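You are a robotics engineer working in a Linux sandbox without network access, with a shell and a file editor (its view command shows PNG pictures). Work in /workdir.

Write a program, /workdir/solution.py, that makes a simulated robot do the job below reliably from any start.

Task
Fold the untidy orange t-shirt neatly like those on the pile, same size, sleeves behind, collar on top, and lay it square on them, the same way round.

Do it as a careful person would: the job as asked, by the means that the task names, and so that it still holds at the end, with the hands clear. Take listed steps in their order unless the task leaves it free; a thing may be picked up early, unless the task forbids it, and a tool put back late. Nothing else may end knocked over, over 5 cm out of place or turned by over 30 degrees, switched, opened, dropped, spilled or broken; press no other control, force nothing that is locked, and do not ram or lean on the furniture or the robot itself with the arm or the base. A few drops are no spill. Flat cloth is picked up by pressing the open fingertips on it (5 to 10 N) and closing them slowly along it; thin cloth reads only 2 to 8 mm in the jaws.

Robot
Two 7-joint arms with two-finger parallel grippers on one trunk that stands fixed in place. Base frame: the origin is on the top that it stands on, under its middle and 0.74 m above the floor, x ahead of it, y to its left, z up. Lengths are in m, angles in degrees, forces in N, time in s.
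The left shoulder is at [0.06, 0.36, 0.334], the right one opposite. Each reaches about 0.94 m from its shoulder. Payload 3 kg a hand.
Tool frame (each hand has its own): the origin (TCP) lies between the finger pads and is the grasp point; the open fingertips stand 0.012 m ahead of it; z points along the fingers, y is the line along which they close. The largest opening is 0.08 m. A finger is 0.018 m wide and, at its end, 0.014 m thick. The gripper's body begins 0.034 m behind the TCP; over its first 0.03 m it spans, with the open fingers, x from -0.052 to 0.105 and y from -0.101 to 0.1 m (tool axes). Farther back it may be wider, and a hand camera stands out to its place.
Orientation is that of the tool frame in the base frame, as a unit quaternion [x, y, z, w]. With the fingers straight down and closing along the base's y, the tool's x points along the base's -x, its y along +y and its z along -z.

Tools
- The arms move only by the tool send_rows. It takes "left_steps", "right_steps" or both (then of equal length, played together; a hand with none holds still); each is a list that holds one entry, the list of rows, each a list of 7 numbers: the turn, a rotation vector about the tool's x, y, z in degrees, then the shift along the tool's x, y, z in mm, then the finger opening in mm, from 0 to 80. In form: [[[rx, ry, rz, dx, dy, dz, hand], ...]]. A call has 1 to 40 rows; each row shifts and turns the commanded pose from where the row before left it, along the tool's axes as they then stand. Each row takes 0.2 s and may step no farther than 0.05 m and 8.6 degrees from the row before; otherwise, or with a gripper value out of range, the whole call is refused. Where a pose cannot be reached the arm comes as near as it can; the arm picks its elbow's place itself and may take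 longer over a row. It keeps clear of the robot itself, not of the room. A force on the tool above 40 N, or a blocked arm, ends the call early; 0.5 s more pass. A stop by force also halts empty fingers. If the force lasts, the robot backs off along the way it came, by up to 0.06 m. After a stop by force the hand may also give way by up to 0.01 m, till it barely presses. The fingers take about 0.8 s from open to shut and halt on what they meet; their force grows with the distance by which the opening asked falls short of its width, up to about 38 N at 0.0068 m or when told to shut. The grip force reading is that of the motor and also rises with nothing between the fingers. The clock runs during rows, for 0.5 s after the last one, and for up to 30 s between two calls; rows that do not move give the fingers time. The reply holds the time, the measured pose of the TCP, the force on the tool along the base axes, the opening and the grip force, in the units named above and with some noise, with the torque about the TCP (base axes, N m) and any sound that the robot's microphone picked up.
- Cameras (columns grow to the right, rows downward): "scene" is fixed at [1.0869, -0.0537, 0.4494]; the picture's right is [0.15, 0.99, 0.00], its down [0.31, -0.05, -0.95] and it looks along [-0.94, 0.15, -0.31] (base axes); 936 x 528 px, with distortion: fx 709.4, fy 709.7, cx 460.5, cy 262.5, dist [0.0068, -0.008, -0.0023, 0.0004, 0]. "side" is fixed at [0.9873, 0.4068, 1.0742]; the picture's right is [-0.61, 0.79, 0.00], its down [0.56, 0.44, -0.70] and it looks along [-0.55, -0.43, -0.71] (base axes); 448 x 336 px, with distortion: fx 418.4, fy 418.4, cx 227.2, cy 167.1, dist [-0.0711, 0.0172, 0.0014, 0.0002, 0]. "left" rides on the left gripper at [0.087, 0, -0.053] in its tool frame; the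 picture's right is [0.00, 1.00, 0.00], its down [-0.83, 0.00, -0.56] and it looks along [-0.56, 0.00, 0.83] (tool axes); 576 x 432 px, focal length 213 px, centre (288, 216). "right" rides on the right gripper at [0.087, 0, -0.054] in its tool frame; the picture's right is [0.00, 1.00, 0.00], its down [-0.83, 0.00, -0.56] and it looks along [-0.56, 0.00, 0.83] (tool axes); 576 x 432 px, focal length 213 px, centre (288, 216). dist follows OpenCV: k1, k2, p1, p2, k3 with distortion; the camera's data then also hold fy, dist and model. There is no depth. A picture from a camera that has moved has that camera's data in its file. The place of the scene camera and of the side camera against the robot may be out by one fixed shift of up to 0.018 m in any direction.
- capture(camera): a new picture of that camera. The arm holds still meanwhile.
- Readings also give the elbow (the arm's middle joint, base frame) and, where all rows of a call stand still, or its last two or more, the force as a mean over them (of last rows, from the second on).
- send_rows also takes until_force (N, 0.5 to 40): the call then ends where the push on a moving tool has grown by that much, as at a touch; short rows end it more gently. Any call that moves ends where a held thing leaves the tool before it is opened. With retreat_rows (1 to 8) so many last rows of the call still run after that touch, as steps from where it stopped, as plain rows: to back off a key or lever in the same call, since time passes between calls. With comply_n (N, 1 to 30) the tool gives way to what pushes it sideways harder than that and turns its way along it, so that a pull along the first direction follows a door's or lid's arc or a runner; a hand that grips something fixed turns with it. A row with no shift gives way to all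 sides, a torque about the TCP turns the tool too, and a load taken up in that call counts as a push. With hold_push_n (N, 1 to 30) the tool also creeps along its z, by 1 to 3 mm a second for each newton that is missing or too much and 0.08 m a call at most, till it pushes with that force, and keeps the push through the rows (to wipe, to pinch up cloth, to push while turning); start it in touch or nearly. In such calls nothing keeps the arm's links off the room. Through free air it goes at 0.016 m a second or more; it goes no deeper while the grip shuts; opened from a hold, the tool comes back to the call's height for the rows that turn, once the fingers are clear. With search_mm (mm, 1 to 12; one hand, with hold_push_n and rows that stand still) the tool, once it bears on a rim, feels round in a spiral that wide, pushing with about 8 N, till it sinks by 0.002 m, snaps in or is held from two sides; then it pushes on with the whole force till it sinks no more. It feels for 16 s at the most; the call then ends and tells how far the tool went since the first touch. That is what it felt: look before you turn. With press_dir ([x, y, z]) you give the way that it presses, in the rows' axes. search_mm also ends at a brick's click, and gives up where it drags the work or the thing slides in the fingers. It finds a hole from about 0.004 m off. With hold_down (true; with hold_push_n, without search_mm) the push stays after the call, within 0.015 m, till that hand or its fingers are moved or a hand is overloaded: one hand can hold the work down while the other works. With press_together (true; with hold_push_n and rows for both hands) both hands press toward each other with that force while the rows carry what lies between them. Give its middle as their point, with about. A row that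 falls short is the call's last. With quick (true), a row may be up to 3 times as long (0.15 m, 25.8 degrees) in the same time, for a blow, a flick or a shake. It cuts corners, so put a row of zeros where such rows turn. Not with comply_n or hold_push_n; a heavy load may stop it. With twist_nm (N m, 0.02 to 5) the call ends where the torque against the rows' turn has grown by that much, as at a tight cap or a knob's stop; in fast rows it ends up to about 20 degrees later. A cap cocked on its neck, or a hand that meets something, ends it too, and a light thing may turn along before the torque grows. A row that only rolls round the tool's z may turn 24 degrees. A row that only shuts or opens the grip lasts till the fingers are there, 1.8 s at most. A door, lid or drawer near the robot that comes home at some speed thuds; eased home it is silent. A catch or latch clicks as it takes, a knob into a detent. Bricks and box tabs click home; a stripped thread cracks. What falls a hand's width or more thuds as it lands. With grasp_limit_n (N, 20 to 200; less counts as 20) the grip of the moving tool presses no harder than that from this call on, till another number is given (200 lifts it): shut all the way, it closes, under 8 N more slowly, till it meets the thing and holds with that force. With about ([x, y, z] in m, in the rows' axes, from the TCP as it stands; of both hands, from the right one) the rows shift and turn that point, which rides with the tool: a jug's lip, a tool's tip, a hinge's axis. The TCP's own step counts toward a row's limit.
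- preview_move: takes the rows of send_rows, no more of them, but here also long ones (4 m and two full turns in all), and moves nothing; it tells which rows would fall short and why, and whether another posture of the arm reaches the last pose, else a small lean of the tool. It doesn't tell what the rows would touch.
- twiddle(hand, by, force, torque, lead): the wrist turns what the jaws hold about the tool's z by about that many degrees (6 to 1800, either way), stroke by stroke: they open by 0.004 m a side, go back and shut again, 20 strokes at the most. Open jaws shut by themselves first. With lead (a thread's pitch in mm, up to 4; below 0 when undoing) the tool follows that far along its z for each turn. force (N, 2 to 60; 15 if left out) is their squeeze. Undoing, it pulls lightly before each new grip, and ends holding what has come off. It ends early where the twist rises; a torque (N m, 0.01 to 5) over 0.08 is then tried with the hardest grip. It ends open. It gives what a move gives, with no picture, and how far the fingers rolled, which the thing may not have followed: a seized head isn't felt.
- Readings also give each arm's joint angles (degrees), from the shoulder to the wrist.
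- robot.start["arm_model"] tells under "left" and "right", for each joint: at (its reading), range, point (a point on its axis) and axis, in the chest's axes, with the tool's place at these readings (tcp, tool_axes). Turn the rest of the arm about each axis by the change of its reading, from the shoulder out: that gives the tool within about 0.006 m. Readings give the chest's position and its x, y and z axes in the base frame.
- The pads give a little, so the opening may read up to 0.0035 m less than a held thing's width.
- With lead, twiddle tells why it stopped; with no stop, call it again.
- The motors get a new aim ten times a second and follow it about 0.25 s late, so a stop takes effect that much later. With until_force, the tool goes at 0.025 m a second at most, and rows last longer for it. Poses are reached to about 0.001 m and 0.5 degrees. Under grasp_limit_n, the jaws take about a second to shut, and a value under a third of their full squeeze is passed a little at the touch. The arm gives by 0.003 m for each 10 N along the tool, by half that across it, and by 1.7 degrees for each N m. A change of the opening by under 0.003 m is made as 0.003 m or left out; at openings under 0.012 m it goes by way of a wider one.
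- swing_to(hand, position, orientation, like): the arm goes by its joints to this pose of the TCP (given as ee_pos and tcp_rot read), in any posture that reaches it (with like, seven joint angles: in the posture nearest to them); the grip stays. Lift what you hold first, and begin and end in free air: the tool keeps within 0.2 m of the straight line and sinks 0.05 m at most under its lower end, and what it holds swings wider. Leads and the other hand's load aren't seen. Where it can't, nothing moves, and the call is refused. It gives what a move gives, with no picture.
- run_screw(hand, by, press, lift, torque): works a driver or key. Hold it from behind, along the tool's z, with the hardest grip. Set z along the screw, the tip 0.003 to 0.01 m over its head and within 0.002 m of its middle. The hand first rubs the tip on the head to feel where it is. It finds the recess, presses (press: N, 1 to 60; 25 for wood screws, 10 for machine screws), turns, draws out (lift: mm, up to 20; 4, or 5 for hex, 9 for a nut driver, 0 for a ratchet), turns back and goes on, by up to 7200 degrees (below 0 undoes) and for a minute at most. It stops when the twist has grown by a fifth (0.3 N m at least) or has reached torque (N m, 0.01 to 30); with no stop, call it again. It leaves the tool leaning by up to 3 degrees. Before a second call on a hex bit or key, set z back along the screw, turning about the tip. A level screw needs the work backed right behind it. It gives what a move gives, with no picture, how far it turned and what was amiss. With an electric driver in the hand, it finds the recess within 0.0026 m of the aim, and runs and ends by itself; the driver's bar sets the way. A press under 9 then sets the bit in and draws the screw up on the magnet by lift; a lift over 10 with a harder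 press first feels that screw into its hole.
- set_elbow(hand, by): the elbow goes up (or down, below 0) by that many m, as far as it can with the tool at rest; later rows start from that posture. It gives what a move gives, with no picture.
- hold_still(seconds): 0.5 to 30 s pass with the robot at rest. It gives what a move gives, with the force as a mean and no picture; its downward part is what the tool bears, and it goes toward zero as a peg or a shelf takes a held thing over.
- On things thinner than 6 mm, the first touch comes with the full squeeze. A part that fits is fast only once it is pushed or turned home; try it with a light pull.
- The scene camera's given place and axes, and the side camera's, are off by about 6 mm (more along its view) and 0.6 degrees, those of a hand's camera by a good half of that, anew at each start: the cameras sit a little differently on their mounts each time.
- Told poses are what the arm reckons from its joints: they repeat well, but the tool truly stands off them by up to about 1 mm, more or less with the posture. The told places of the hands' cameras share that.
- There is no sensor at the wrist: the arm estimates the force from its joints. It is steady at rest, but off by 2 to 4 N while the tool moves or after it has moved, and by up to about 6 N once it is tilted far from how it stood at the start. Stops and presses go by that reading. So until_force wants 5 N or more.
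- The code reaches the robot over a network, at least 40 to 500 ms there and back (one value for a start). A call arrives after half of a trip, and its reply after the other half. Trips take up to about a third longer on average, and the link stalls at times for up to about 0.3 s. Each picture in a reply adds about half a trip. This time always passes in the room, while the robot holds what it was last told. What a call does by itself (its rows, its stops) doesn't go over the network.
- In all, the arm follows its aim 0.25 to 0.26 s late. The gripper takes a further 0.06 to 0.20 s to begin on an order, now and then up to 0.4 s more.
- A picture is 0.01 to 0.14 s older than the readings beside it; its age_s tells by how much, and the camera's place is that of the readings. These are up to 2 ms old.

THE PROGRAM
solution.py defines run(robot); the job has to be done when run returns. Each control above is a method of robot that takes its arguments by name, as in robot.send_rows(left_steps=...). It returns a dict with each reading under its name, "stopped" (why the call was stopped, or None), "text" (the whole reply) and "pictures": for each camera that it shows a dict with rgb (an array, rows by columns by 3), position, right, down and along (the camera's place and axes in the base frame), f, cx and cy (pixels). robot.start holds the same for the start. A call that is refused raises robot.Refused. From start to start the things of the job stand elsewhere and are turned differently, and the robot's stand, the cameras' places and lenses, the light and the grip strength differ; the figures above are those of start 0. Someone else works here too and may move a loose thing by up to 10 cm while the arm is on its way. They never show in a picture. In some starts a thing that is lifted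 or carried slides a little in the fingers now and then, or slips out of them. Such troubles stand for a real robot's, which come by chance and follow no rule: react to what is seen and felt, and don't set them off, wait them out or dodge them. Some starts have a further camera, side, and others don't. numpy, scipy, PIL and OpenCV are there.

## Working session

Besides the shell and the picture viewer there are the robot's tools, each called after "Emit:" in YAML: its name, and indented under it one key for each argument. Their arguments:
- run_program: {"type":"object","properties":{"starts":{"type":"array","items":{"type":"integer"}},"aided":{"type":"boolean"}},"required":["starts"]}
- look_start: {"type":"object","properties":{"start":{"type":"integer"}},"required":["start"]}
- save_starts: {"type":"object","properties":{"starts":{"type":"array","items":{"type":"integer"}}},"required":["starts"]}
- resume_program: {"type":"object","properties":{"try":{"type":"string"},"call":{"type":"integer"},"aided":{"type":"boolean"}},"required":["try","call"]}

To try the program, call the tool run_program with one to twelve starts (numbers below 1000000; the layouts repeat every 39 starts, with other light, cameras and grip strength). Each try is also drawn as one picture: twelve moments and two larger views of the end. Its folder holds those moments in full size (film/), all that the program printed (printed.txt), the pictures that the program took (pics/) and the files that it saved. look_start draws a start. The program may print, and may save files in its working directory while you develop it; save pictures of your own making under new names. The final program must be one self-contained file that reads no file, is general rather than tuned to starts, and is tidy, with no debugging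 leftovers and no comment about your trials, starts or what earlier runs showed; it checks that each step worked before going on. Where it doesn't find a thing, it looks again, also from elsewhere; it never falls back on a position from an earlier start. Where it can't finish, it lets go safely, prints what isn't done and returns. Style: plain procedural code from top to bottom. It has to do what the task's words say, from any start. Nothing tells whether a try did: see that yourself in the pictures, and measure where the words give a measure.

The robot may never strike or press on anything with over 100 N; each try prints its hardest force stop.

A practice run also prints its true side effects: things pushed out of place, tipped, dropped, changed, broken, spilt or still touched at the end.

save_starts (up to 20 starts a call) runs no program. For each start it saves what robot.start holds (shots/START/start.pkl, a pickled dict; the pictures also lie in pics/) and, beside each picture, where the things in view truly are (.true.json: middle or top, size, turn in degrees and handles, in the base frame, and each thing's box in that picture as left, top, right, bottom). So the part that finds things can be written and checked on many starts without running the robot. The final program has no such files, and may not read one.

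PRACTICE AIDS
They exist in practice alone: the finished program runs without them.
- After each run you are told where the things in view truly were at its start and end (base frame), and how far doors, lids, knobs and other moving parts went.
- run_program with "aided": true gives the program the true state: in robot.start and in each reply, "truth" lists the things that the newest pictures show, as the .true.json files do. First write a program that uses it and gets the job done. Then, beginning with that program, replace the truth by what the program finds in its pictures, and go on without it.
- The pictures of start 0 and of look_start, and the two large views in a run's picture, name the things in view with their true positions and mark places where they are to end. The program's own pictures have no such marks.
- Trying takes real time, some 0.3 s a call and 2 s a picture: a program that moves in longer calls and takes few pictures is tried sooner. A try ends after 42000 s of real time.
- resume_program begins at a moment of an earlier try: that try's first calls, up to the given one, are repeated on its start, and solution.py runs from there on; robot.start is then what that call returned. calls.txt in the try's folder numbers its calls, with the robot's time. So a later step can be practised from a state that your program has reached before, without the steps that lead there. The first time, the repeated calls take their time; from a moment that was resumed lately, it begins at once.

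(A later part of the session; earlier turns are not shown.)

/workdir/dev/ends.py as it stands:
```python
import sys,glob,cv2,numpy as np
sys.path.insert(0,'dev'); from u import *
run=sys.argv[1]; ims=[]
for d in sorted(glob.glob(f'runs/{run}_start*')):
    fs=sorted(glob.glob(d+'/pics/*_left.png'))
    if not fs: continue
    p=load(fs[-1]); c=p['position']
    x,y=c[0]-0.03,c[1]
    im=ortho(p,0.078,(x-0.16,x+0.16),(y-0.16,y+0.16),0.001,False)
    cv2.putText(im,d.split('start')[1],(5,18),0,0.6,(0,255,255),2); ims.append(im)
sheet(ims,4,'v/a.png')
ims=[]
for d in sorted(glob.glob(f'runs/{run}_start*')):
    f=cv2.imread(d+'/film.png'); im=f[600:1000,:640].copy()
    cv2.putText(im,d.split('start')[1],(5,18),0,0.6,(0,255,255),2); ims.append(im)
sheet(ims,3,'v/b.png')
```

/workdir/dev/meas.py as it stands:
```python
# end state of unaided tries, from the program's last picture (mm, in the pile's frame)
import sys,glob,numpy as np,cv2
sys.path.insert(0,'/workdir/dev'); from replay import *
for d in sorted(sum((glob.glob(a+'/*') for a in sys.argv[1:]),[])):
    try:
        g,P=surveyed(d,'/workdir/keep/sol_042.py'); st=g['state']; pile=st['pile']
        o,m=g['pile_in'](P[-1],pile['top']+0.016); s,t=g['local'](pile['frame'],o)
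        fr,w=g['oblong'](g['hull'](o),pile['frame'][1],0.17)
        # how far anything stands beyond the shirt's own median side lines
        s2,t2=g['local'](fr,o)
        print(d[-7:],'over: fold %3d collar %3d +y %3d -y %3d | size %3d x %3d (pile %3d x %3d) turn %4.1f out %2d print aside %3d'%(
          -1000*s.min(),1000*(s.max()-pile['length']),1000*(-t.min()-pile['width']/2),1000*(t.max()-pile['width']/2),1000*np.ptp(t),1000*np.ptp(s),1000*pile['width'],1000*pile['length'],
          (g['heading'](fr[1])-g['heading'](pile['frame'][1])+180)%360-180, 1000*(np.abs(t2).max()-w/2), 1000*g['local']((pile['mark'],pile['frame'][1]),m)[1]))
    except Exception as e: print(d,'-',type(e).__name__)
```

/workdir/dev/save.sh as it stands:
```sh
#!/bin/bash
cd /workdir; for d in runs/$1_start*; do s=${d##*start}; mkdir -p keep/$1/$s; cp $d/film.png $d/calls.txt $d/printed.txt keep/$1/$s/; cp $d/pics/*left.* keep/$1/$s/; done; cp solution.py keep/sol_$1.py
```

View /workdir/v/a.png

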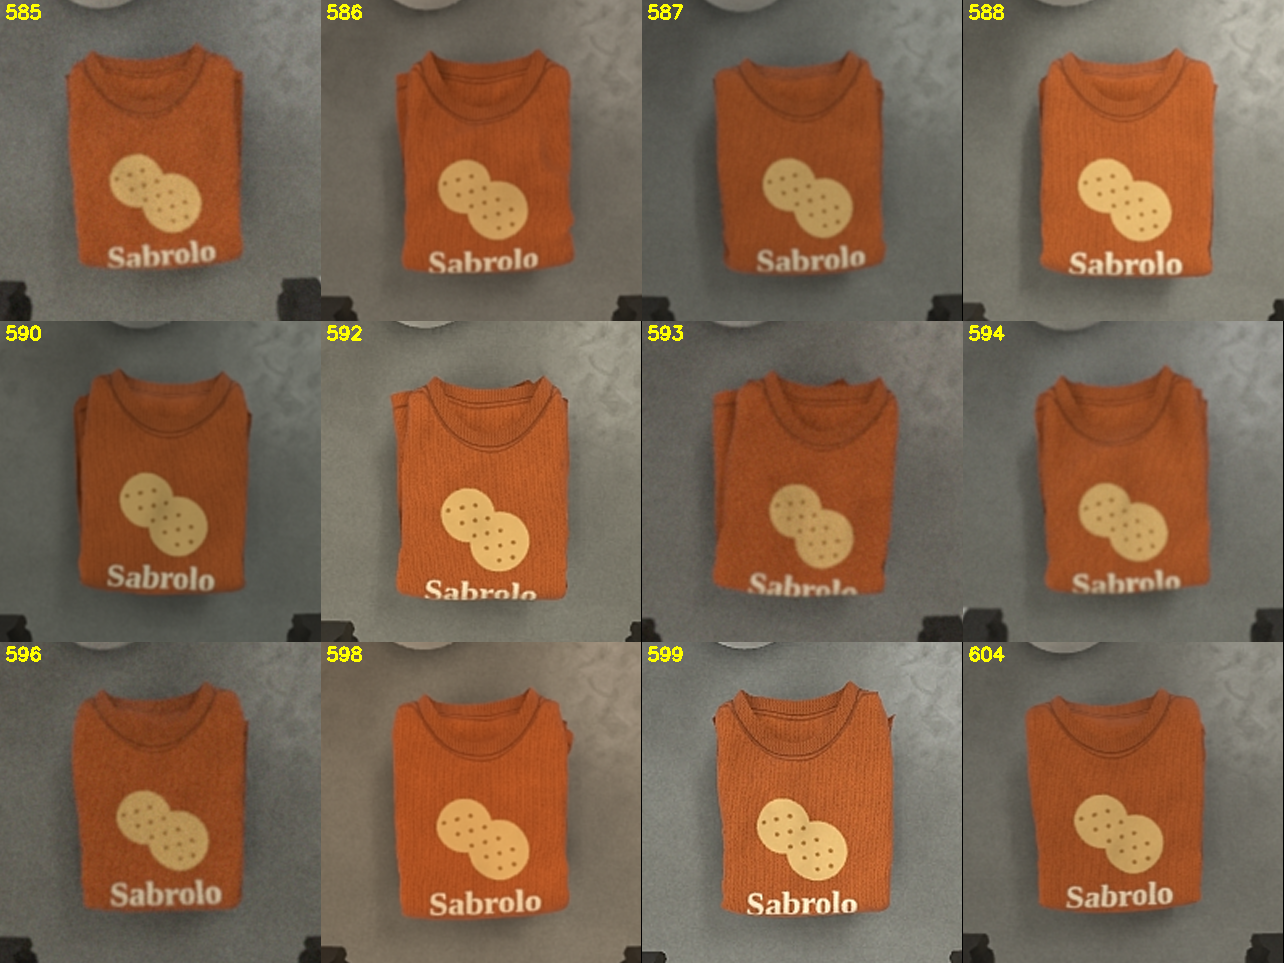

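View /workdir/v/b.png

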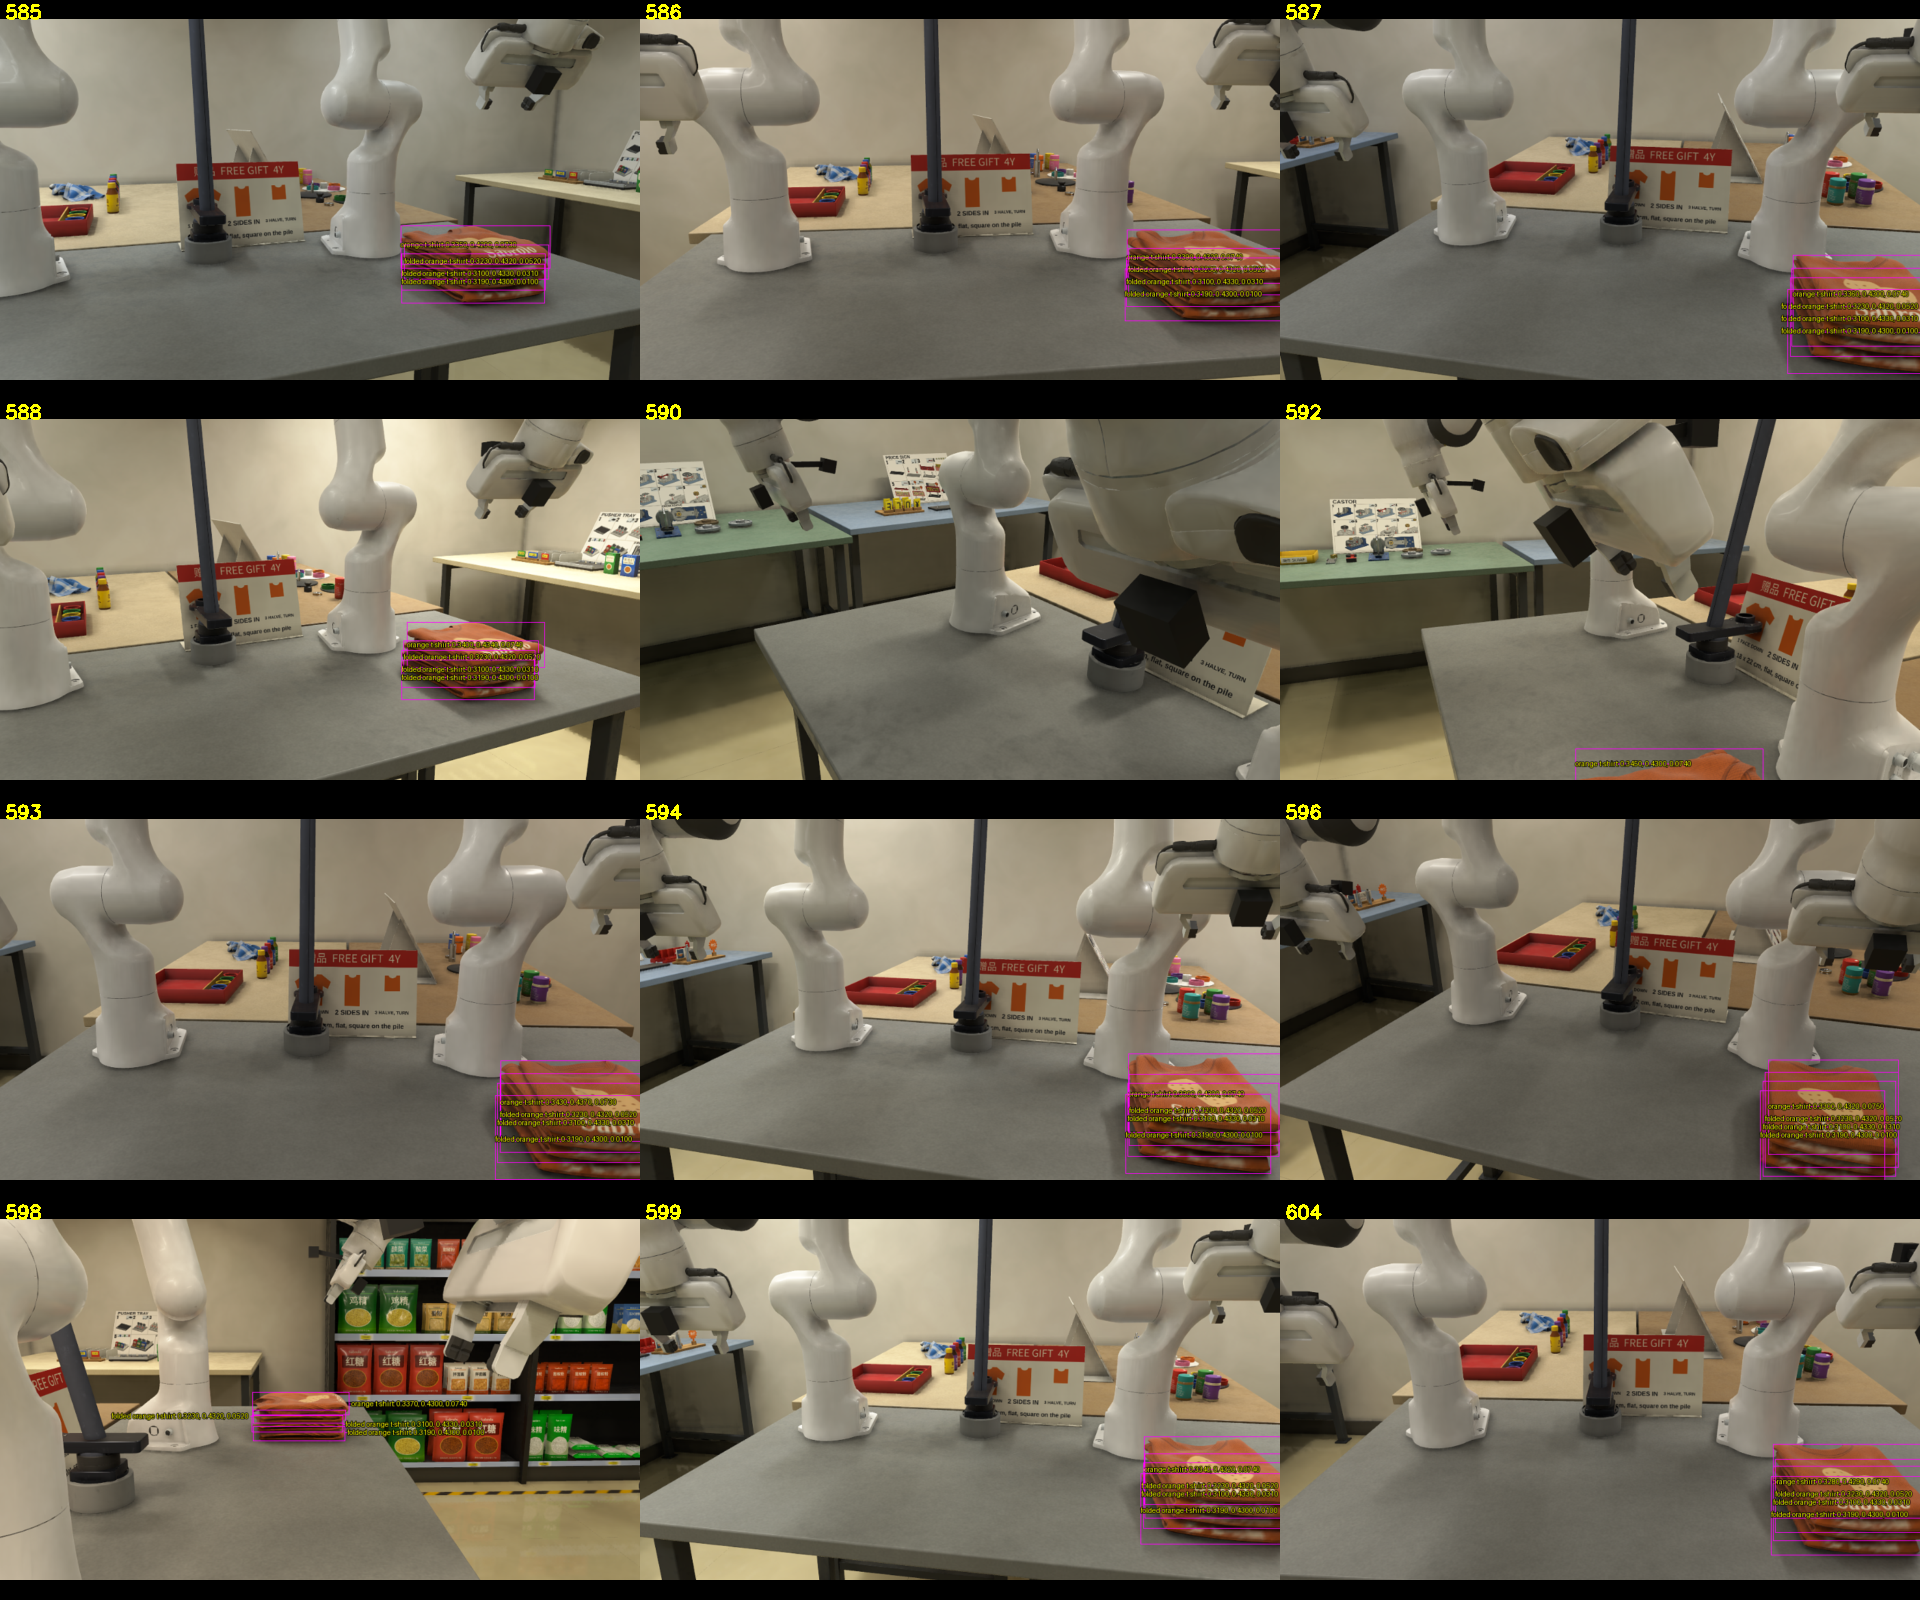

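Emit:
run_program:
  starts: [607,609,610,611,612,613,614,615,616,617,618,619]
  aided: false

```text
start 607: the program ran to its end; ended at 201 s after 103 calls; force stops 0; side effects: none; picture: runs/066_start607/film.png
truly, at the start (base frame, m): orange t-shirt middle [0.275, -0.073, 0.006], its own corners (two of the hem, then the upper outer ends) [[0.265, -0.134, 0.013], [0.148, 0.166, 0.013], [0.258, -0.096, 0.017], [0.357, -0.069, 0.021]], the middle of its top edge [0.261, -0.26, 0.002], 60% lying open; folded orange t-shirt middle [0.323, 0.382, 0.052], turned 90.0 degrees; folded orange t-shirt middle [0.31, 0.383, 0.031], turned 91.0 degrees; folded orange t-shirt middle [0.319, 0.38, 0.01], turned 89.0 degrees
truly, at the end (base frame, m): orange t-shirt middle [0.334, 0.383, 0.074], its own corners (two of the hem, then the upper outer ends) [[0.235, 0.342, 0.07], [0.243, 0.396, 0.077], [0.308, 0.329, 0.072], [0.307, 0.425, 0.075]], the middle of its top edge [0.218, 0.373, 0.064], 27% lying open; folded orange t-shirt middle [0.323, 0.382, 0.052], turned 90.0 degrees; folded orange t-shirt middle [0.31, 0.383, 0.031], turned 91.0 degrees; folded orange t-shirt middle [0.319, 0.38, 0.01], turned 89.0 degrees
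The shirt lies folded on the pile.

start 609: the program ran to its end; ended at 227 s after 103 calls; force stops 0; side effects: none; picture: runs/066_start609/film.png
truly, at the start (base frame, m): orange t-shirt middle [0.284, -0.006, 0.006], its own corners (two of the hem, then the upper outer ends) [[0.271, -0.067, 0.013], [0.166, 0.237, 0.013], [0.266, -0.029, 0.017], [0.366, -0.006, 0.021]], the middle of its top edge [0.262, -0.192, 0.002], 60% lying open; folded orange t-shirt middle [0.323, 0.432, 0.052], turned 90.0 degrees; folded orange t-shirt middle [0.31, 0.433, 0.031], turned 91.0 degrees; folded orange t-shirt middle [0.319, 0.43, 0.01], turned 89.0 degrees
truly, at the end (base frame, m): orange t-shirt middle [0.334, 0.434, 0.074], its own corners (two of the hem, then the upper outer ends) [[0.232, 0.39, 0.068], [0.253, 0.468, 0.08], [0.311, 0.376, 0.071], [0.314, 0.466, 0.075]], the middle of its top edge [0.217, 0.424, 0.064], 27% lying open; folded orange t-shirt middle [0.323, 0.432, 0.052], turned 90.0 degrees; folded orange t-shirt middle [0.31, 0.433, 0.031], turned 91.0 degrees; folded orange t-shirt middle [0.319, 0.43, 0.01], turned 89.0 degrees
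The shirt lies folded on the pile.

start 610: the program ran to its end; ended at 200 s after 104 calls; force stops 0; side effects: none; picture: runs/066_start610/film.png
truly, at the start (base frame, m): orange t-shirt middle [0.226, -0.06, 0.006], its own corners (two of the hem, then the upper outer ends) [[0.2, -0.117, 0.013], [0.167, 0.203, 0.013], [0.204, -0.078, 0.017], [0.306, -0.078, 0.021]], the middle of its top edge [0.163, -0.236, 0.002], 60% lying open; folded orange t-shirt middle [0.323, 0.382, 0.052], turned 90.0 degrees
truly, at the end (base frame, m): orange t-shirt middle [0.338, 0.383, 0.074], its own corners (two of the hem, then the upper outer ends) [[0.232, 0.338, 0.071], [0.231, 0.406, 0.07], [0.336, 0.333, 0.071], [0.319, 0.431, 0.075]], the middle of its top edge [0.226, 0.385, 0.071], 26% lying open; folded orange t-shirt middle [0.323, 0.382, 0.052], turned 90.0 degrees; folded orange t-shirt middle [0.31, 0.383, 0.031], turned 91.0 degrees; folded orange t-shirt middle [0.319, 0.38, 0.01], turned 89.0 degrees
The shirt lies folded on the pile.

start 611: the program ran to its end; ended at 210 s after 103 calls; force stops 0; side effects: none; picture: runs/066_start611/film.png
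truly, at the start (base frame, m): orange t-shirt middle [0.288, 0.002, 0.006], its own corners (two of the hem, then the upper outer ends) [[0.249, -0.046, 0.013], [0.298, 0.272, 0.013], [0.262, -0.01, 0.017], [0.361, -0.036, 0.021]], the middle of its top edge [0.182, -0.152, 0.002], 60% lying open; folded orange t-shirt middle [0.323, 0.432, 0.052], turned 90.0 degrees; folded orange t-shirt middle [0.31, 0.433, 0.031], turned 91.0 degrees; folded orange t-shirt middle [0.319, 0.43, 0.01], turned 89.0 degrees
truly, at the end (base frame, m): orange t-shirt middle [0.333, 0.432, 0.074], its own corners (two of the hem, then the upper outer ends) [[0.231, 0.392, 0.07], [0.21, 0.494, 0.068], [0.328, 0.381, 0.071], [0.315, 0.483, 0.075]], the middle of its top edge [0.219, 0.429, 0.068], 27% lying open; folded orange t-shirt middle [0.323, 0.432, 0.052], turned 90.0 degrees; folded orange t-shirt middle [0.31, 0.433, 0.031], turned 91.0 degrees; folded orange t-shirt middle [0.319, 0.43, 0.01], turned 89.0 degrees
The shirt lies folded on the pile.

start 612: the program ran to its end; ended at 238 s after 103 calls; force stops 0; side effects: none; picture: runs/066_start612/film.png
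truly, at the start (base frame, m): orange t-shirt middle [0.266, 0.005, 0.006], its own corners (two of the hem, then the upper outer ends) [[0.252, -0.055, 0.013], [0.157, 0.252, 0.013], [0.248, -0.017, 0.017], [0.349, 0.003, 0.021]], the middle of its top edge [0.238, -0.18, 0.002], 60% lying open; folded orange t-shirt middle [0.323, 0.432, 0.052], turned 90.0 degrees; folded orange t-shirt middle [0.31, 0.433, 0.031], turned 91.0 degrees; folded orange t-shirt middle [0.319, 0.43, 0.01], turned 89.0 degrees
truly, at the end (base frame, m): orange t-shirt middle [0.338, 0.432, 0.074], its own corners (two of the hem, then the upper outer ends) [[0.232, 0.399, 0.071], [0.23, 0.456, 0.072], [0.315, 0.375, 0.07], [0.317, 0.499, 0.075]], the middle of its top edge [0.222, 0.427, 0.07], 25% lying open; folded orange t-shirt middle [0.323, 0.432, 0.052], turned 90.0 degrees; folded orange t-shirt middle [0.31, 0.433, 0.031], turned 91.0 degrees; folded orange t-shirt middle [0.319, 0.43, 0.01], turned 89.0 degrees
The shirt lies folded on the pile.

start 613: the program ran to its end; ended at 218 s after 103 calls; force stops 0; side effects: none; picture: runs/066_start613/film.png
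truly, at the start (base frame, m): orange t-shirt middle [0.249, -0.083, 0.006], its own corners (two of the hem, then the upper outer ends) [[0.215, -0.134, 0.013], [0.235, 0.187, 0.013], [0.224, -0.097, 0.017], [0.326, -0.114, 0.021]], the middle of its top edge [0.158, -0.246, 0.002], 60% lying open; folded orange t-shirt middle [0.323, 0.382, 0.052], turned 90.0 degrees; folded orange t-shirt middle [0.31, 0.383, 0.031], turned 91.0 degrees; folded orange t-shirt middle [0.319, 0.38, 0.01], turned 89.0 degrees
truly, at the end (base frame, m): orange t-shirt middle [0.34, 0.382, 0.074], its own corners (two of the hem, then the upper outer ends) [[0.235, 0.34, 0.069], [0.225, 0.412, 0.073], [0.335, 0.329, 0.071], [0.318, 0.442, 0.076]], the middle of its top edge [0.228, 0.378, 0.069], 25% lying open; folded orange t-shirt middle [0.323, 0.382, 0.052], turned 90.0 degrees; folded orange t-shirt middle [0.31, 0.383, 0.031], turned 91.0 degrees; folded orange t-shirt middle [0.319, 0.38, 0.01], turned 89.0 degrees
The shirt lies folded on the pile.

start 614: the program ran to its end; ended at 204 s after 103 calls; force stops 0; side effects: none; picture: runs/066_start614/film.png
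truly, at the start (base frame, m): orange t-shirt middle [0.234, -0.02, 0.006], its own corners (two of the hem, then the upper outer ends) [[0.213, -0.078, 0.013], [0.158, 0.239, 0.013], [0.213, -0.04, 0.017], [0.316, -0.033, 0.021]], the middle of its top edge [0.183, -0.2, 0.002], 60% lying open; folded orange t-shirt middle [0.323, 0.432, 0.052], turned 90.0 degrees; folded orange t-shirt middle [0.31, 0.433, 0.031], turned 91.0 degrees; folded orange t-shirt middle [0.319, 0.43, 0.01], turned 89.0 degrees
truly, at the end (base frame, m): orange t-shirt middle [0.331, 0.427, 0.074], its own corners (two of the hem, then the upper outer ends) [[0.236, 0.4, 0.072], [0.222, 0.471, 0.068], [0.318, 0.365, 0.071], [0.305, 0.475, 0.077]], the middle of its top edge [0.219, 0.419, 0.064], 27% lying open; folded orange t-shirt middle [0.323, 0.432, 0.052], turned 90.0 degrees; folded orange t-shirt middle [0.31, 0.433, 0.031], turned 91.0 degrees; folded orange t-shirt middle [0.319, 0.43, 0.01], turned 89.0 degrees
The shirt lies folded on the pile.

start 615: the program ran to its end; ended at 203 s after 103 calls; force stops 0; side effects: none; picture: runs/066_start615/film.png
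truly, at the start (base frame, m): orange t-shirt middle [0.326, 0.023, 0.006], its own corners (two of the hem, then the upper outer ends) [[0.301, -0.034, 0.013], [0.265, 0.286, 0.013], [0.304, 0.004, 0.017], [0.406, 0.005, 0.021]], the middle of its top edge [0.264, -0.154, 0.002], 60% lying open; folded orange t-shirt middle [0.323, 0.432, 0.052], turned 90.0 degrees; folded orange t-shirt middle [0.31, 0.433, 0.031], turned 91.0 degrees
truly, at the end (base frame, m): orange t-shirt middle [0.338, 0.435, 0.074], its own corners (two of the hem, then the upper outer ends) [[0.232, 0.4, 0.074], [0.229, 0.464, 0.073], [0.323, 0.376, 0.072], [0.312, 0.485, 0.075]], the middle of its top edge [0.224, 0.434, 0.075], 25% lying open; folded orange t-shirt middle [0.323, 0.432, 0.052], turned 90.0 degrees; folded orange t-shirt middle [0.31, 0.433, 0.031], turned 91.0 degrees
The shirt lies folded on the pile.

start 616: the program ran to its end; ended at 186 s after 103 calls; force stops 0; side effects: none; picture: runs/066_start616/film.png
truly, at the start (base frame, m): orange t-shirt middle [0.255, -0.002, 0.006], its own corners (two of the hem, then the upper outer ends) [[0.219, -0.053, 0.013], [0.248, 0.268, 0.013], [0.23, -0.016, 0.017], [0.331, -0.035, 0.021]], the middle of its top edge [0.16, -0.163, 0.002], 60% lying open; folded orange t-shirt middle [0.323, 0.432, 0.052], turned 90.0 degrees; folded orange t-shirt middle [0.31, 0.433, 0.031], turned 91.0 degrees; folded orange t-shirt middle [0.319, 0.43, 0.01], turned 89.0 degrees
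truly, at the end (base frame, m): orange t-shirt middle [0.332, 0.434, 0.074], its own corners (two of the hem, then the upper outer ends) [[0.224, 0.399, 0.072], [0.223, 0.462, 0.068], [0.323, 0.385, 0.071], [0.309, 0.473, 0.075]], the middle of its top edge [0.217, 0.448, 0.068], 26% lying open; folded orange t-shirt middle [0.323, 0.432, 0.052], turned 90.0 degrees; folded orange t-shirt middle [0.31, 0.433, 0.031], turned 91.0 degrees; folded orange t-shirt middle [0.319, 0.43, 0.01], turned 89.0 degrees
The shirt lies folded on the pile.

start 617: the program ran to its end; ended at 203 s after 103 calls; force stops 0; side effects: none; picture: runs/066_start617/film.png
truly, at the start (base frame, m): orange t-shirt middle [0.264, -0.007, 0.006], its own corners (two of the hem, then the upper outer ends) [[0.247, -0.067, 0.013], [0.165, 0.244, 0.013], [0.245, -0.029, 0.017], [0.346, -0.013, 0.021]], the middle of its top edge [0.228, -0.191, 0.002], 60% lying open; folded orange t-shirt middle [0.323, 0.432, 0.052], turned 90.0 degrees; folded orange t-shirt middle [0.31, 0.433, 0.031], turned 91.0 degrees; folded orange t-shirt middle [0.319, 0.43, 0.01], turned 89.0 degrees
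truly, at the end (base frame, m): orange t-shirt middle [0.336, 0.431, 0.074], its own corners (two of the hem, then the upper outer ends) [[0.228, 0.39, 0.07], [0.226, 0.471, 0.066], [0.316, 0.359, 0.07], [0.321, 0.472, 0.077]], the middle of its top edge [0.222, 0.438, 0.065], 25% lying open; folded orange t-shirt middle [0.323, 0.432, 0.052], turned 90.0 degrees; folded orange t-shirt middle [0.31, 0.433, 0.031], turned 91.0 degrees; folded orange t-shirt middle [0.319, 0.43, 0.01], turned 89.0 degrees
The shirt lies folded on the pile.

start 618: the program ran to its end; ended at 213 s after 103 calls; force stops 0; side effects: none; picture: runs/066_start618/film.png
truly, at the start (base frame, m): orange t-shirt middle [0.307, 0.033, 0.006], its own corners (two of the hem, then the upper outer ends) [[0.281, -0.023, 0.013], [0.248, 0.297, 0.013], [0.285, 0.015, 0.017], [0.387, 0.015, 0.021]], the middle of its top edge [0.243, -0.143, 0.002], 60% lying open; folded orange t-shirt middle [0.323, 0.432, 0.052], turned 90.0 degrees; folded orange t-shirt middle [0.31, 0.433, 0.031], turned 91.0 degrees; folded orange t-shirt middle [0.319, 0.43, 0.01], turned 89.0 degrees
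truly, at the end (base frame, m): orange t-shirt middle [0.338, 0.432, 0.074], its own corners (two of the hem, then the upper outer ends) [[0.239, 0.405, 0.072], [0.237, 0.45, 0.079], [0.33, 0.379, 0.071], [0.311, 0.469, 0.075]], the middle of its top edge [0.227, 0.439, 0.074], 25% lying open; folded orange t-shirt middle [0.323, 0.432, 0.052], turned 90.0 degrees; folded orange t-shirt middle [0.31, 0.433, 0.031], turned 91.0 degrees; folded orange t-shirt middle [0.319, 0.43, 0.01], turned 89.0 degrees
The shirt lies folded on the pile.

start 619: the program ran to its end; ended at 186 s after 104 calls; force stops 0; side effects: none; picture: runs/066_start619/film.png
truly, at the start (base frame, m): orange t-shirt middle [0.28, -0.05, 0.006], its own corners (two of the hem, then the upper outer ends) [[0.253, -0.105, 0.013], [0.228, 0.215, 0.013], [0.257, -0.067, 0.017], [0.36, -0.07, 0.021]], the middle of its top edge [0.212, -0.224, 0.002], 60% lying open; folded orange t-shirt middle [0.323, 0.432, 0.052], turned 90.0 degrees; folded orange t-shirt middle [0.31, 0.433, 0.031], turned 91.0 degrees; folded orange t-shirt middle [0.319, 0.43, 0.01], turned 89.0 degrees
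truly, at the end (base frame, m): orange t-shirt middle [0.336, 0.432, 0.074], its own corners (two of the hem, then the upper outer ends) [[0.235, 0.393, 0.067], [0.251, 0.476, 0.073], [0.31, 0.367, 0.072], [0.305, 0.498, 0.076]], the middle of its top edge [0.218, 0.433, 0.064], 26% lying open; folded orange t-shirt middle [0.323, 0.432, 0.052], turned 90.0 degrees; folded orange t-shirt middle [0.31, 0.433, 0.031], turned 91.0 degrees; folded orange t-shirt middle [0.319, 0.43, 0.01], turned 89.0 degrees
The shirt lies folded on the pile.
```

```bash
cd /workdir; cmp solution.py keep/sol_064.py && echo same; dev/save.sh 066; python dev/meas.py keep/066; python dev/ends.py 066; cat runs/066_start*/printed.txt | sort | uniq -c
```

```text
same
066/607 over: fold   4 collar   7 +y   1 -y   1 | size 180 x 228 (pile 178 x 216) turn -0.8 out  2 print aside   1
066/609 over: fold   4 collar   9 +y   2 -y   4 | size 185 x 232 (pile 178 x 217) turn  1.8 out  3 print aside  -2
066/610 over: fold   7 collar   3 +y  -1 -y   6 | size 184 x 224 (pile 178 x 214) turn  3.8 out  3 print aside  -6
066/611 over: fold   3 collar  13 +y   5 -y  10 | size 194 x 232 (pile 178 x 214) turn -0.2 out  5 print aside  -4
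066/612 over: fold   7 collar   6 +y  -2 -y  -1 | size 175 x 229 (pile 179 x 216) turn  1.2 out  0 print aside  -1
066/613 over: fold   8 collar   6 +y   0 -y   4 | size 182 x 229 (pile 177 x 214) turn  4.0 out  1 print aside  -1
066/614 over: fold   4 collar   9 +y   0 -y  11 | size 189 x 229 (pile 178 x 215) turn -1.0 out  8 print aside   1
066/615 over: fold   4 collar   4 +y   1 -y  -2 | size 176 x 224 (pile 177 x 214) turn -0.2 out  2 print aside  -3
066/616 over: fold   2 collar  10 +y   5 -y  -2 | size 180 x 228 (pile 178 x 215) turn -3.5 out  5 print aside  -7
066/617 over: fold   5 collar   6 +y   9 -y  -2 | size 183 x 226 (pile 177 x 214) turn -5.0 out  7 print aside  -5
066/618 over: fold   7 collar   4 +y  -2 -y   0 | size 173 x 224 (pile 177 x 213) turn -0.2 out  1 print aside  -5
066/619 over: fold   8 collar   5 +y  -1 -y  -3 | size 175 x 230 (pile 179 x 217) turn -1.5 out  0 print aside  -2
     12 The shirt lies folded on the pile.
```

View /workdir/v/a.png

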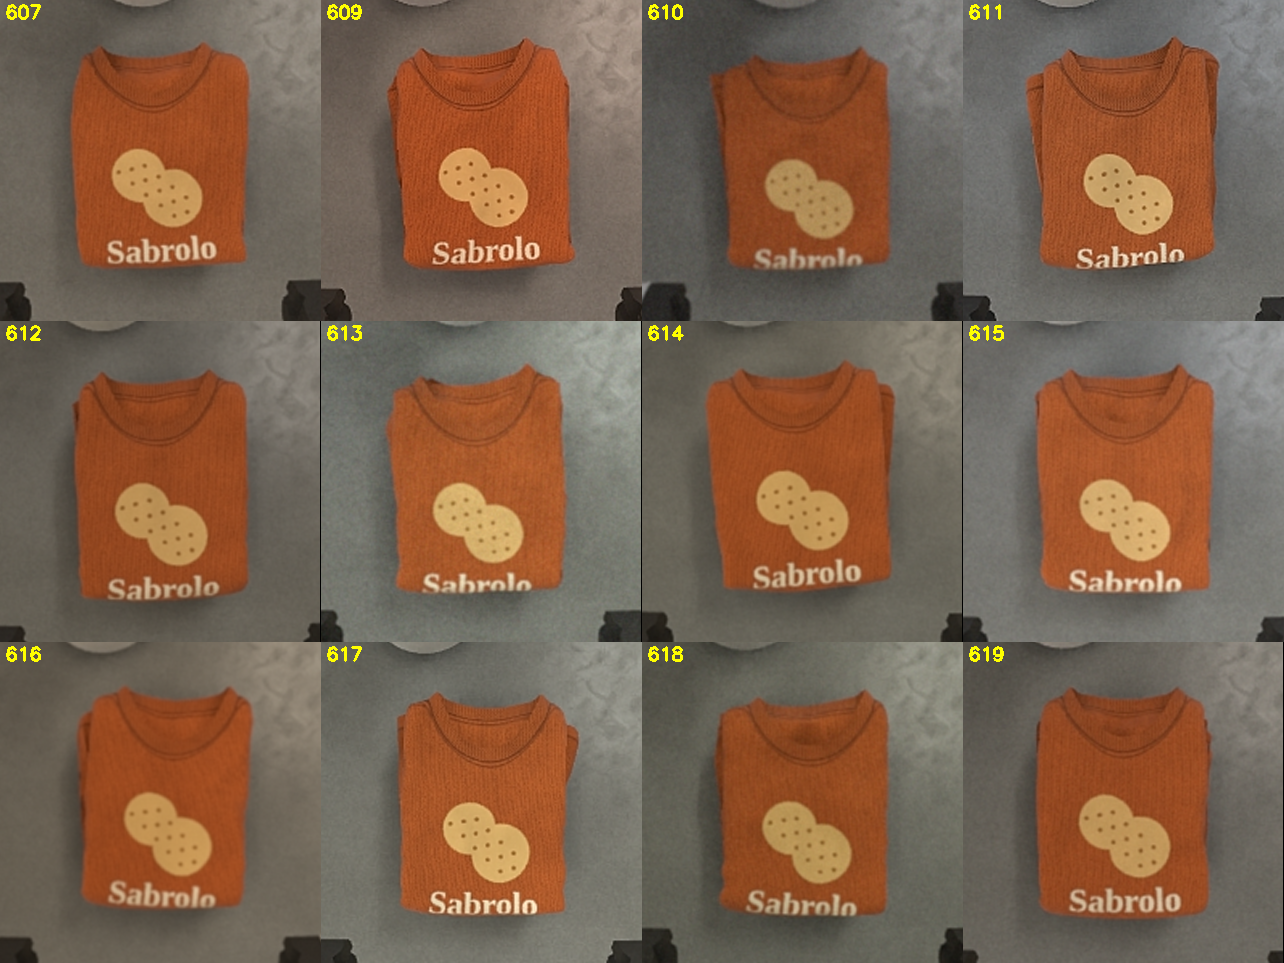

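View /workdir/v/b.png

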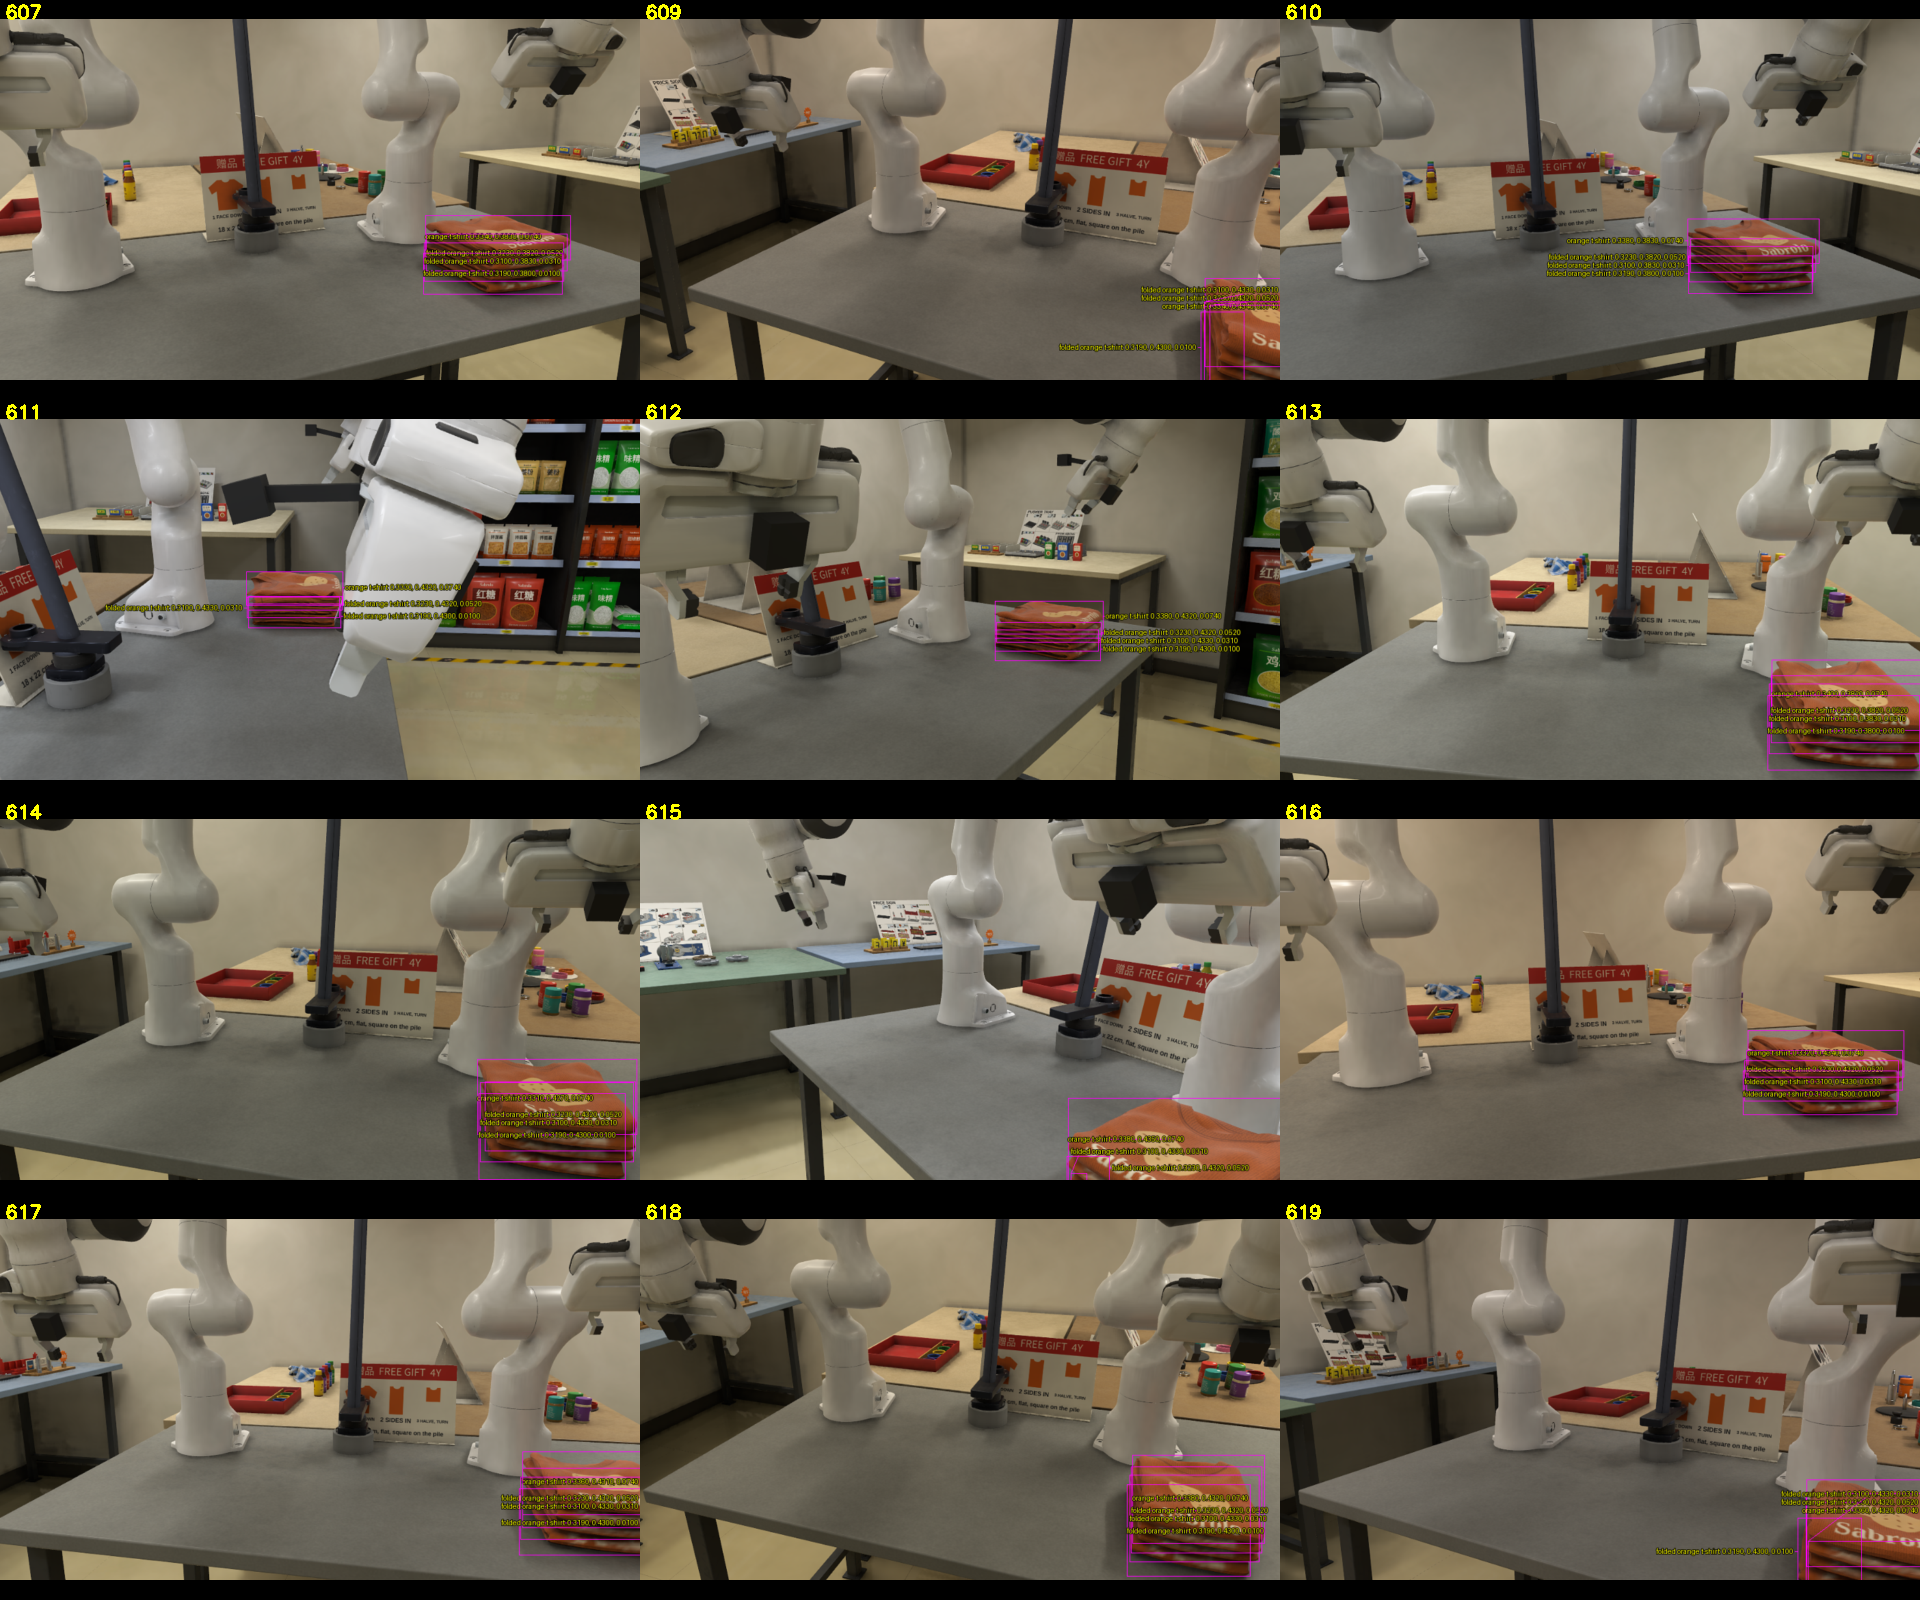

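Emit:
run_program:
  starts: [621,622,623,601,606]
  aided: false

```text
start 621: the program ran to its end; ended at 203 s after 103 calls; force stops 0; side effects: none; picture: runs/067_start621/film.png
truly, at the start (base frame, m): orange t-shirt middle [0.286, -0.033, 0.006], its own corners (two of the hem, then the upper outer ends) [[0.275, -0.094, 0.013], [0.164, 0.209, 0.013], [0.269, -0.056, 0.017], [0.368, -0.031, 0.021]], the middle of its top edge [0.267, -0.219, 0.002], 60% lying open; folded orange t-shirt middle [0.323, 0.432, 0.052], turned 90.0 degrees; folded orange t-shirt middle [0.31, 0.433, 0.031], turned 91.0 degrees; folded orange t-shirt middle [0.319, 0.43, 0.01], turned 89.0 degrees
truly, at the end (base frame, m): orange t-shirt middle [0.337, 0.435, 0.074], its own corners (two of the hem, then the upper outer ends) [[0.232, 0.402, 0.07], [0.232, 0.463, 0.073], [0.317, 0.373, 0.071], [0.316, 0.491, 0.076]], the middle of its top edge [0.223, 0.441, 0.068], 26% lying open; folded orange t-shirt middle [0.323, 0.432, 0.052], turned 90.0 degrees; folded orange t-shirt middle [0.31, 0.433, 0.031], turned 91.0 degrees; folded orange t-shirt middle [0.319, 0.43, 0.01], turned 89.0 degrees
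The shirt lies folded on the pile.

start 622: the program ran to its end; ended at 196 s after 103 calls; force stops 0; side effects: none; picture: runs/067_start622/film.png
truly, at the start (base frame, m): orange t-shirt middle [0.311, 0.019, 0.006], its own corners (two of the hem, then the upper outer ends) [[0.29, -0.04, 0.013], [0.232, 0.277, 0.013], [0.291, -0.001, 0.017], [0.393, 0.007, 0.021]], the middle of its top edge [0.262, -0.162, 0.002], 61% lying open; folded orange t-shirt middle [0.323, 0.432, 0.052], turned 90.0 degrees; folded orange t-shirt middle [0.31, 0.433, 0.031], turned 91.0 degrees; folded orange t-shirt middle [0.319, 0.43, 0.01], turned 89.0 degrees
truly, at the end (base frame, m): orange t-shirt middle [0.341, 0.433, 0.074], its own corners (two of the hem, then the upper outer ends) [[0.248, 0.414, 0.075], [0.238, 0.464, 0.07], [0.323, 0.365, 0.072], [0.328, 0.472, 0.075]], the middle of its top edge [0.226, 0.434, 0.064], 26% lying open; folded orange t-shirt middle [0.323, 0.432, 0.052], turned 90.0 degrees; folded orange t-shirt middle [0.31, 0.433, 0.031], turned 91.0 degrees; folded orange t-shirt middle [0.319, 0.43, 0.01], turned 89.0 degrees
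The shirt lies folded on the pile.

start 623: the program ran to its end; ended at 224 s after 103 calls; force stops 0; side effects: none; picture: runs/067_start623/film.png
truly, at the start (base frame, m): orange t-shirt middle [0.215, 0.008, 0.006], its own corners (two of the hem, then the upper outer ends) [[0.179, -0.042, 0.013], [0.211, 0.278, 0.013], [0.19, -0.005, 0.017], [0.29, -0.026, 0.021]], the middle of its top edge [0.118, -0.152, 0.002], 60% lying open; folded orange t-shirt middle [0.323, 0.432, 0.052], turned 90.0 degrees; folded orange t-shirt middle [0.31, 0.433, 0.031], turned 91.0 degrees; folded orange t-shirt middle [0.319, 0.43, 0.01], turned 89.0 degrees
truly, at the end (base frame, m): orange t-shirt middle [0.338, 0.429, 0.073], its own corners (two of the hem, then the upper outer ends) [[0.238, 0.404, 0.072], [0.225, 0.454, 0.073], [0.326, 0.378, 0.077], [0.317, 0.493, 0.076]], the middle of its top edge [0.225, 0.426, 0.071], 25% lying open; folded orange t-shirt middle [0.323, 0.432, 0.052], turned 90.0 degrees; folded orange t-shirt middle [0.31, 0.433, 0.031], turned 91.0 degrees; folded orange t-shirt middle [0.319, 0.43, 0.01], turned 89.0 degrees
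The shirt lies folded on the pile.

start 601: the program ran to its end; ended at 200 s after 103 calls; force stops 0; side effects: none; picture: runs/067_start601/film.png
truly, at the start (base frame, m): orange t-shirt middle [0.239, 0.05, 0.006], its own corners (two of the hem, then the upper outer ends) [[0.203, -0.001, 0.013], [0.232, 0.32, 0.013], [0.214, 0.036, 0.017], [0.315, 0.017, 0.021]], the middle of its top edge [0.144, -0.111, 0.002], 60% lying open; folded orange t-shirt middle [0.273, 0.482, 0.052], turned 90.0 degrees; folded orange t-shirt middle [0.26, 0.483, 0.031], turned 91.0 degrees; folded orange t-shirt middle [0.269, 0.48, 0.01], turned 89.0 degrees
truly, at the end (base frame, m): orange t-shirt middle [0.293, 0.48, 0.074], its own corners (two of the hem, then the upper outer ends) [[0.194, 0.426, 0.068], [0.21, 0.516, 0.072], [0.271, 0.417, 0.076], [0.26, 0.533, 0.077]], the middle of its top edge [0.174, 0.471, 0.064], 26% lying open; folded orange t-shirt middle [0.273, 0.482, 0.052], turned 90.0 degrees; folded orange t-shirt middle [0.26, 0.483, 0.031], turned 91.0 degrees; folded orange t-shirt middle [0.269, 0.48, 0.01], turned 89.0 degrees
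The shirt lies folded on the pile.

start 606: the program ran to its end; ended at 254 s after 129 calls; force stops 0; side effects: none; picture: runs/067_start606/film.png
truly, at the start (base frame, m): orange t-shirt middle [0.225, 0.024, 0.006], its own corners (two of the hem, then the upper outer ends) [[0.222, -0.038, 0.013], [0.073, 0.247, 0.013], [0.211, -0.001, 0.017], [0.306, 0.037, 0.021]], the middle of its top edge [0.231, -0.163, 0.002], 60% lying open; folded orange t-shirt middle [0.273, 0.482, 0.052], turned 90.0 degrees; folded orange t-shirt middle [0.26, 0.483, 0.031], turned 91.0 degrees; folded orange t-shirt middle [0.269, 0.48, 0.01], turned 89.0 degrees
truly, at the end (base frame, m): orange t-shirt middle [0.3, 0.479, 0.073], its own corners (two of the hem, then the upper outer ends) [[0.202, 0.45, 0.072], [0.188, 0.498, 0.066], [0.298, 0.426, 0.072], [0.269, 0.534, 0.076]], the middle of its top edge [0.187, 0.465, 0.069], 26% lying open; folded orange t-shirt middle [0.273, 0.482, 0.052], turned 90.0 degrees; folded orange t-shirt middle [0.26, 0.483, 0.031], turned 91.0 degrees; folded orange t-shirt middle [0.269, 0.48, 0.01], turned 89.0 degrees
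Pinching again: a pose is out of reach
Pinching again: a pose is out of reach
The shirt lies folded on the pile.
```

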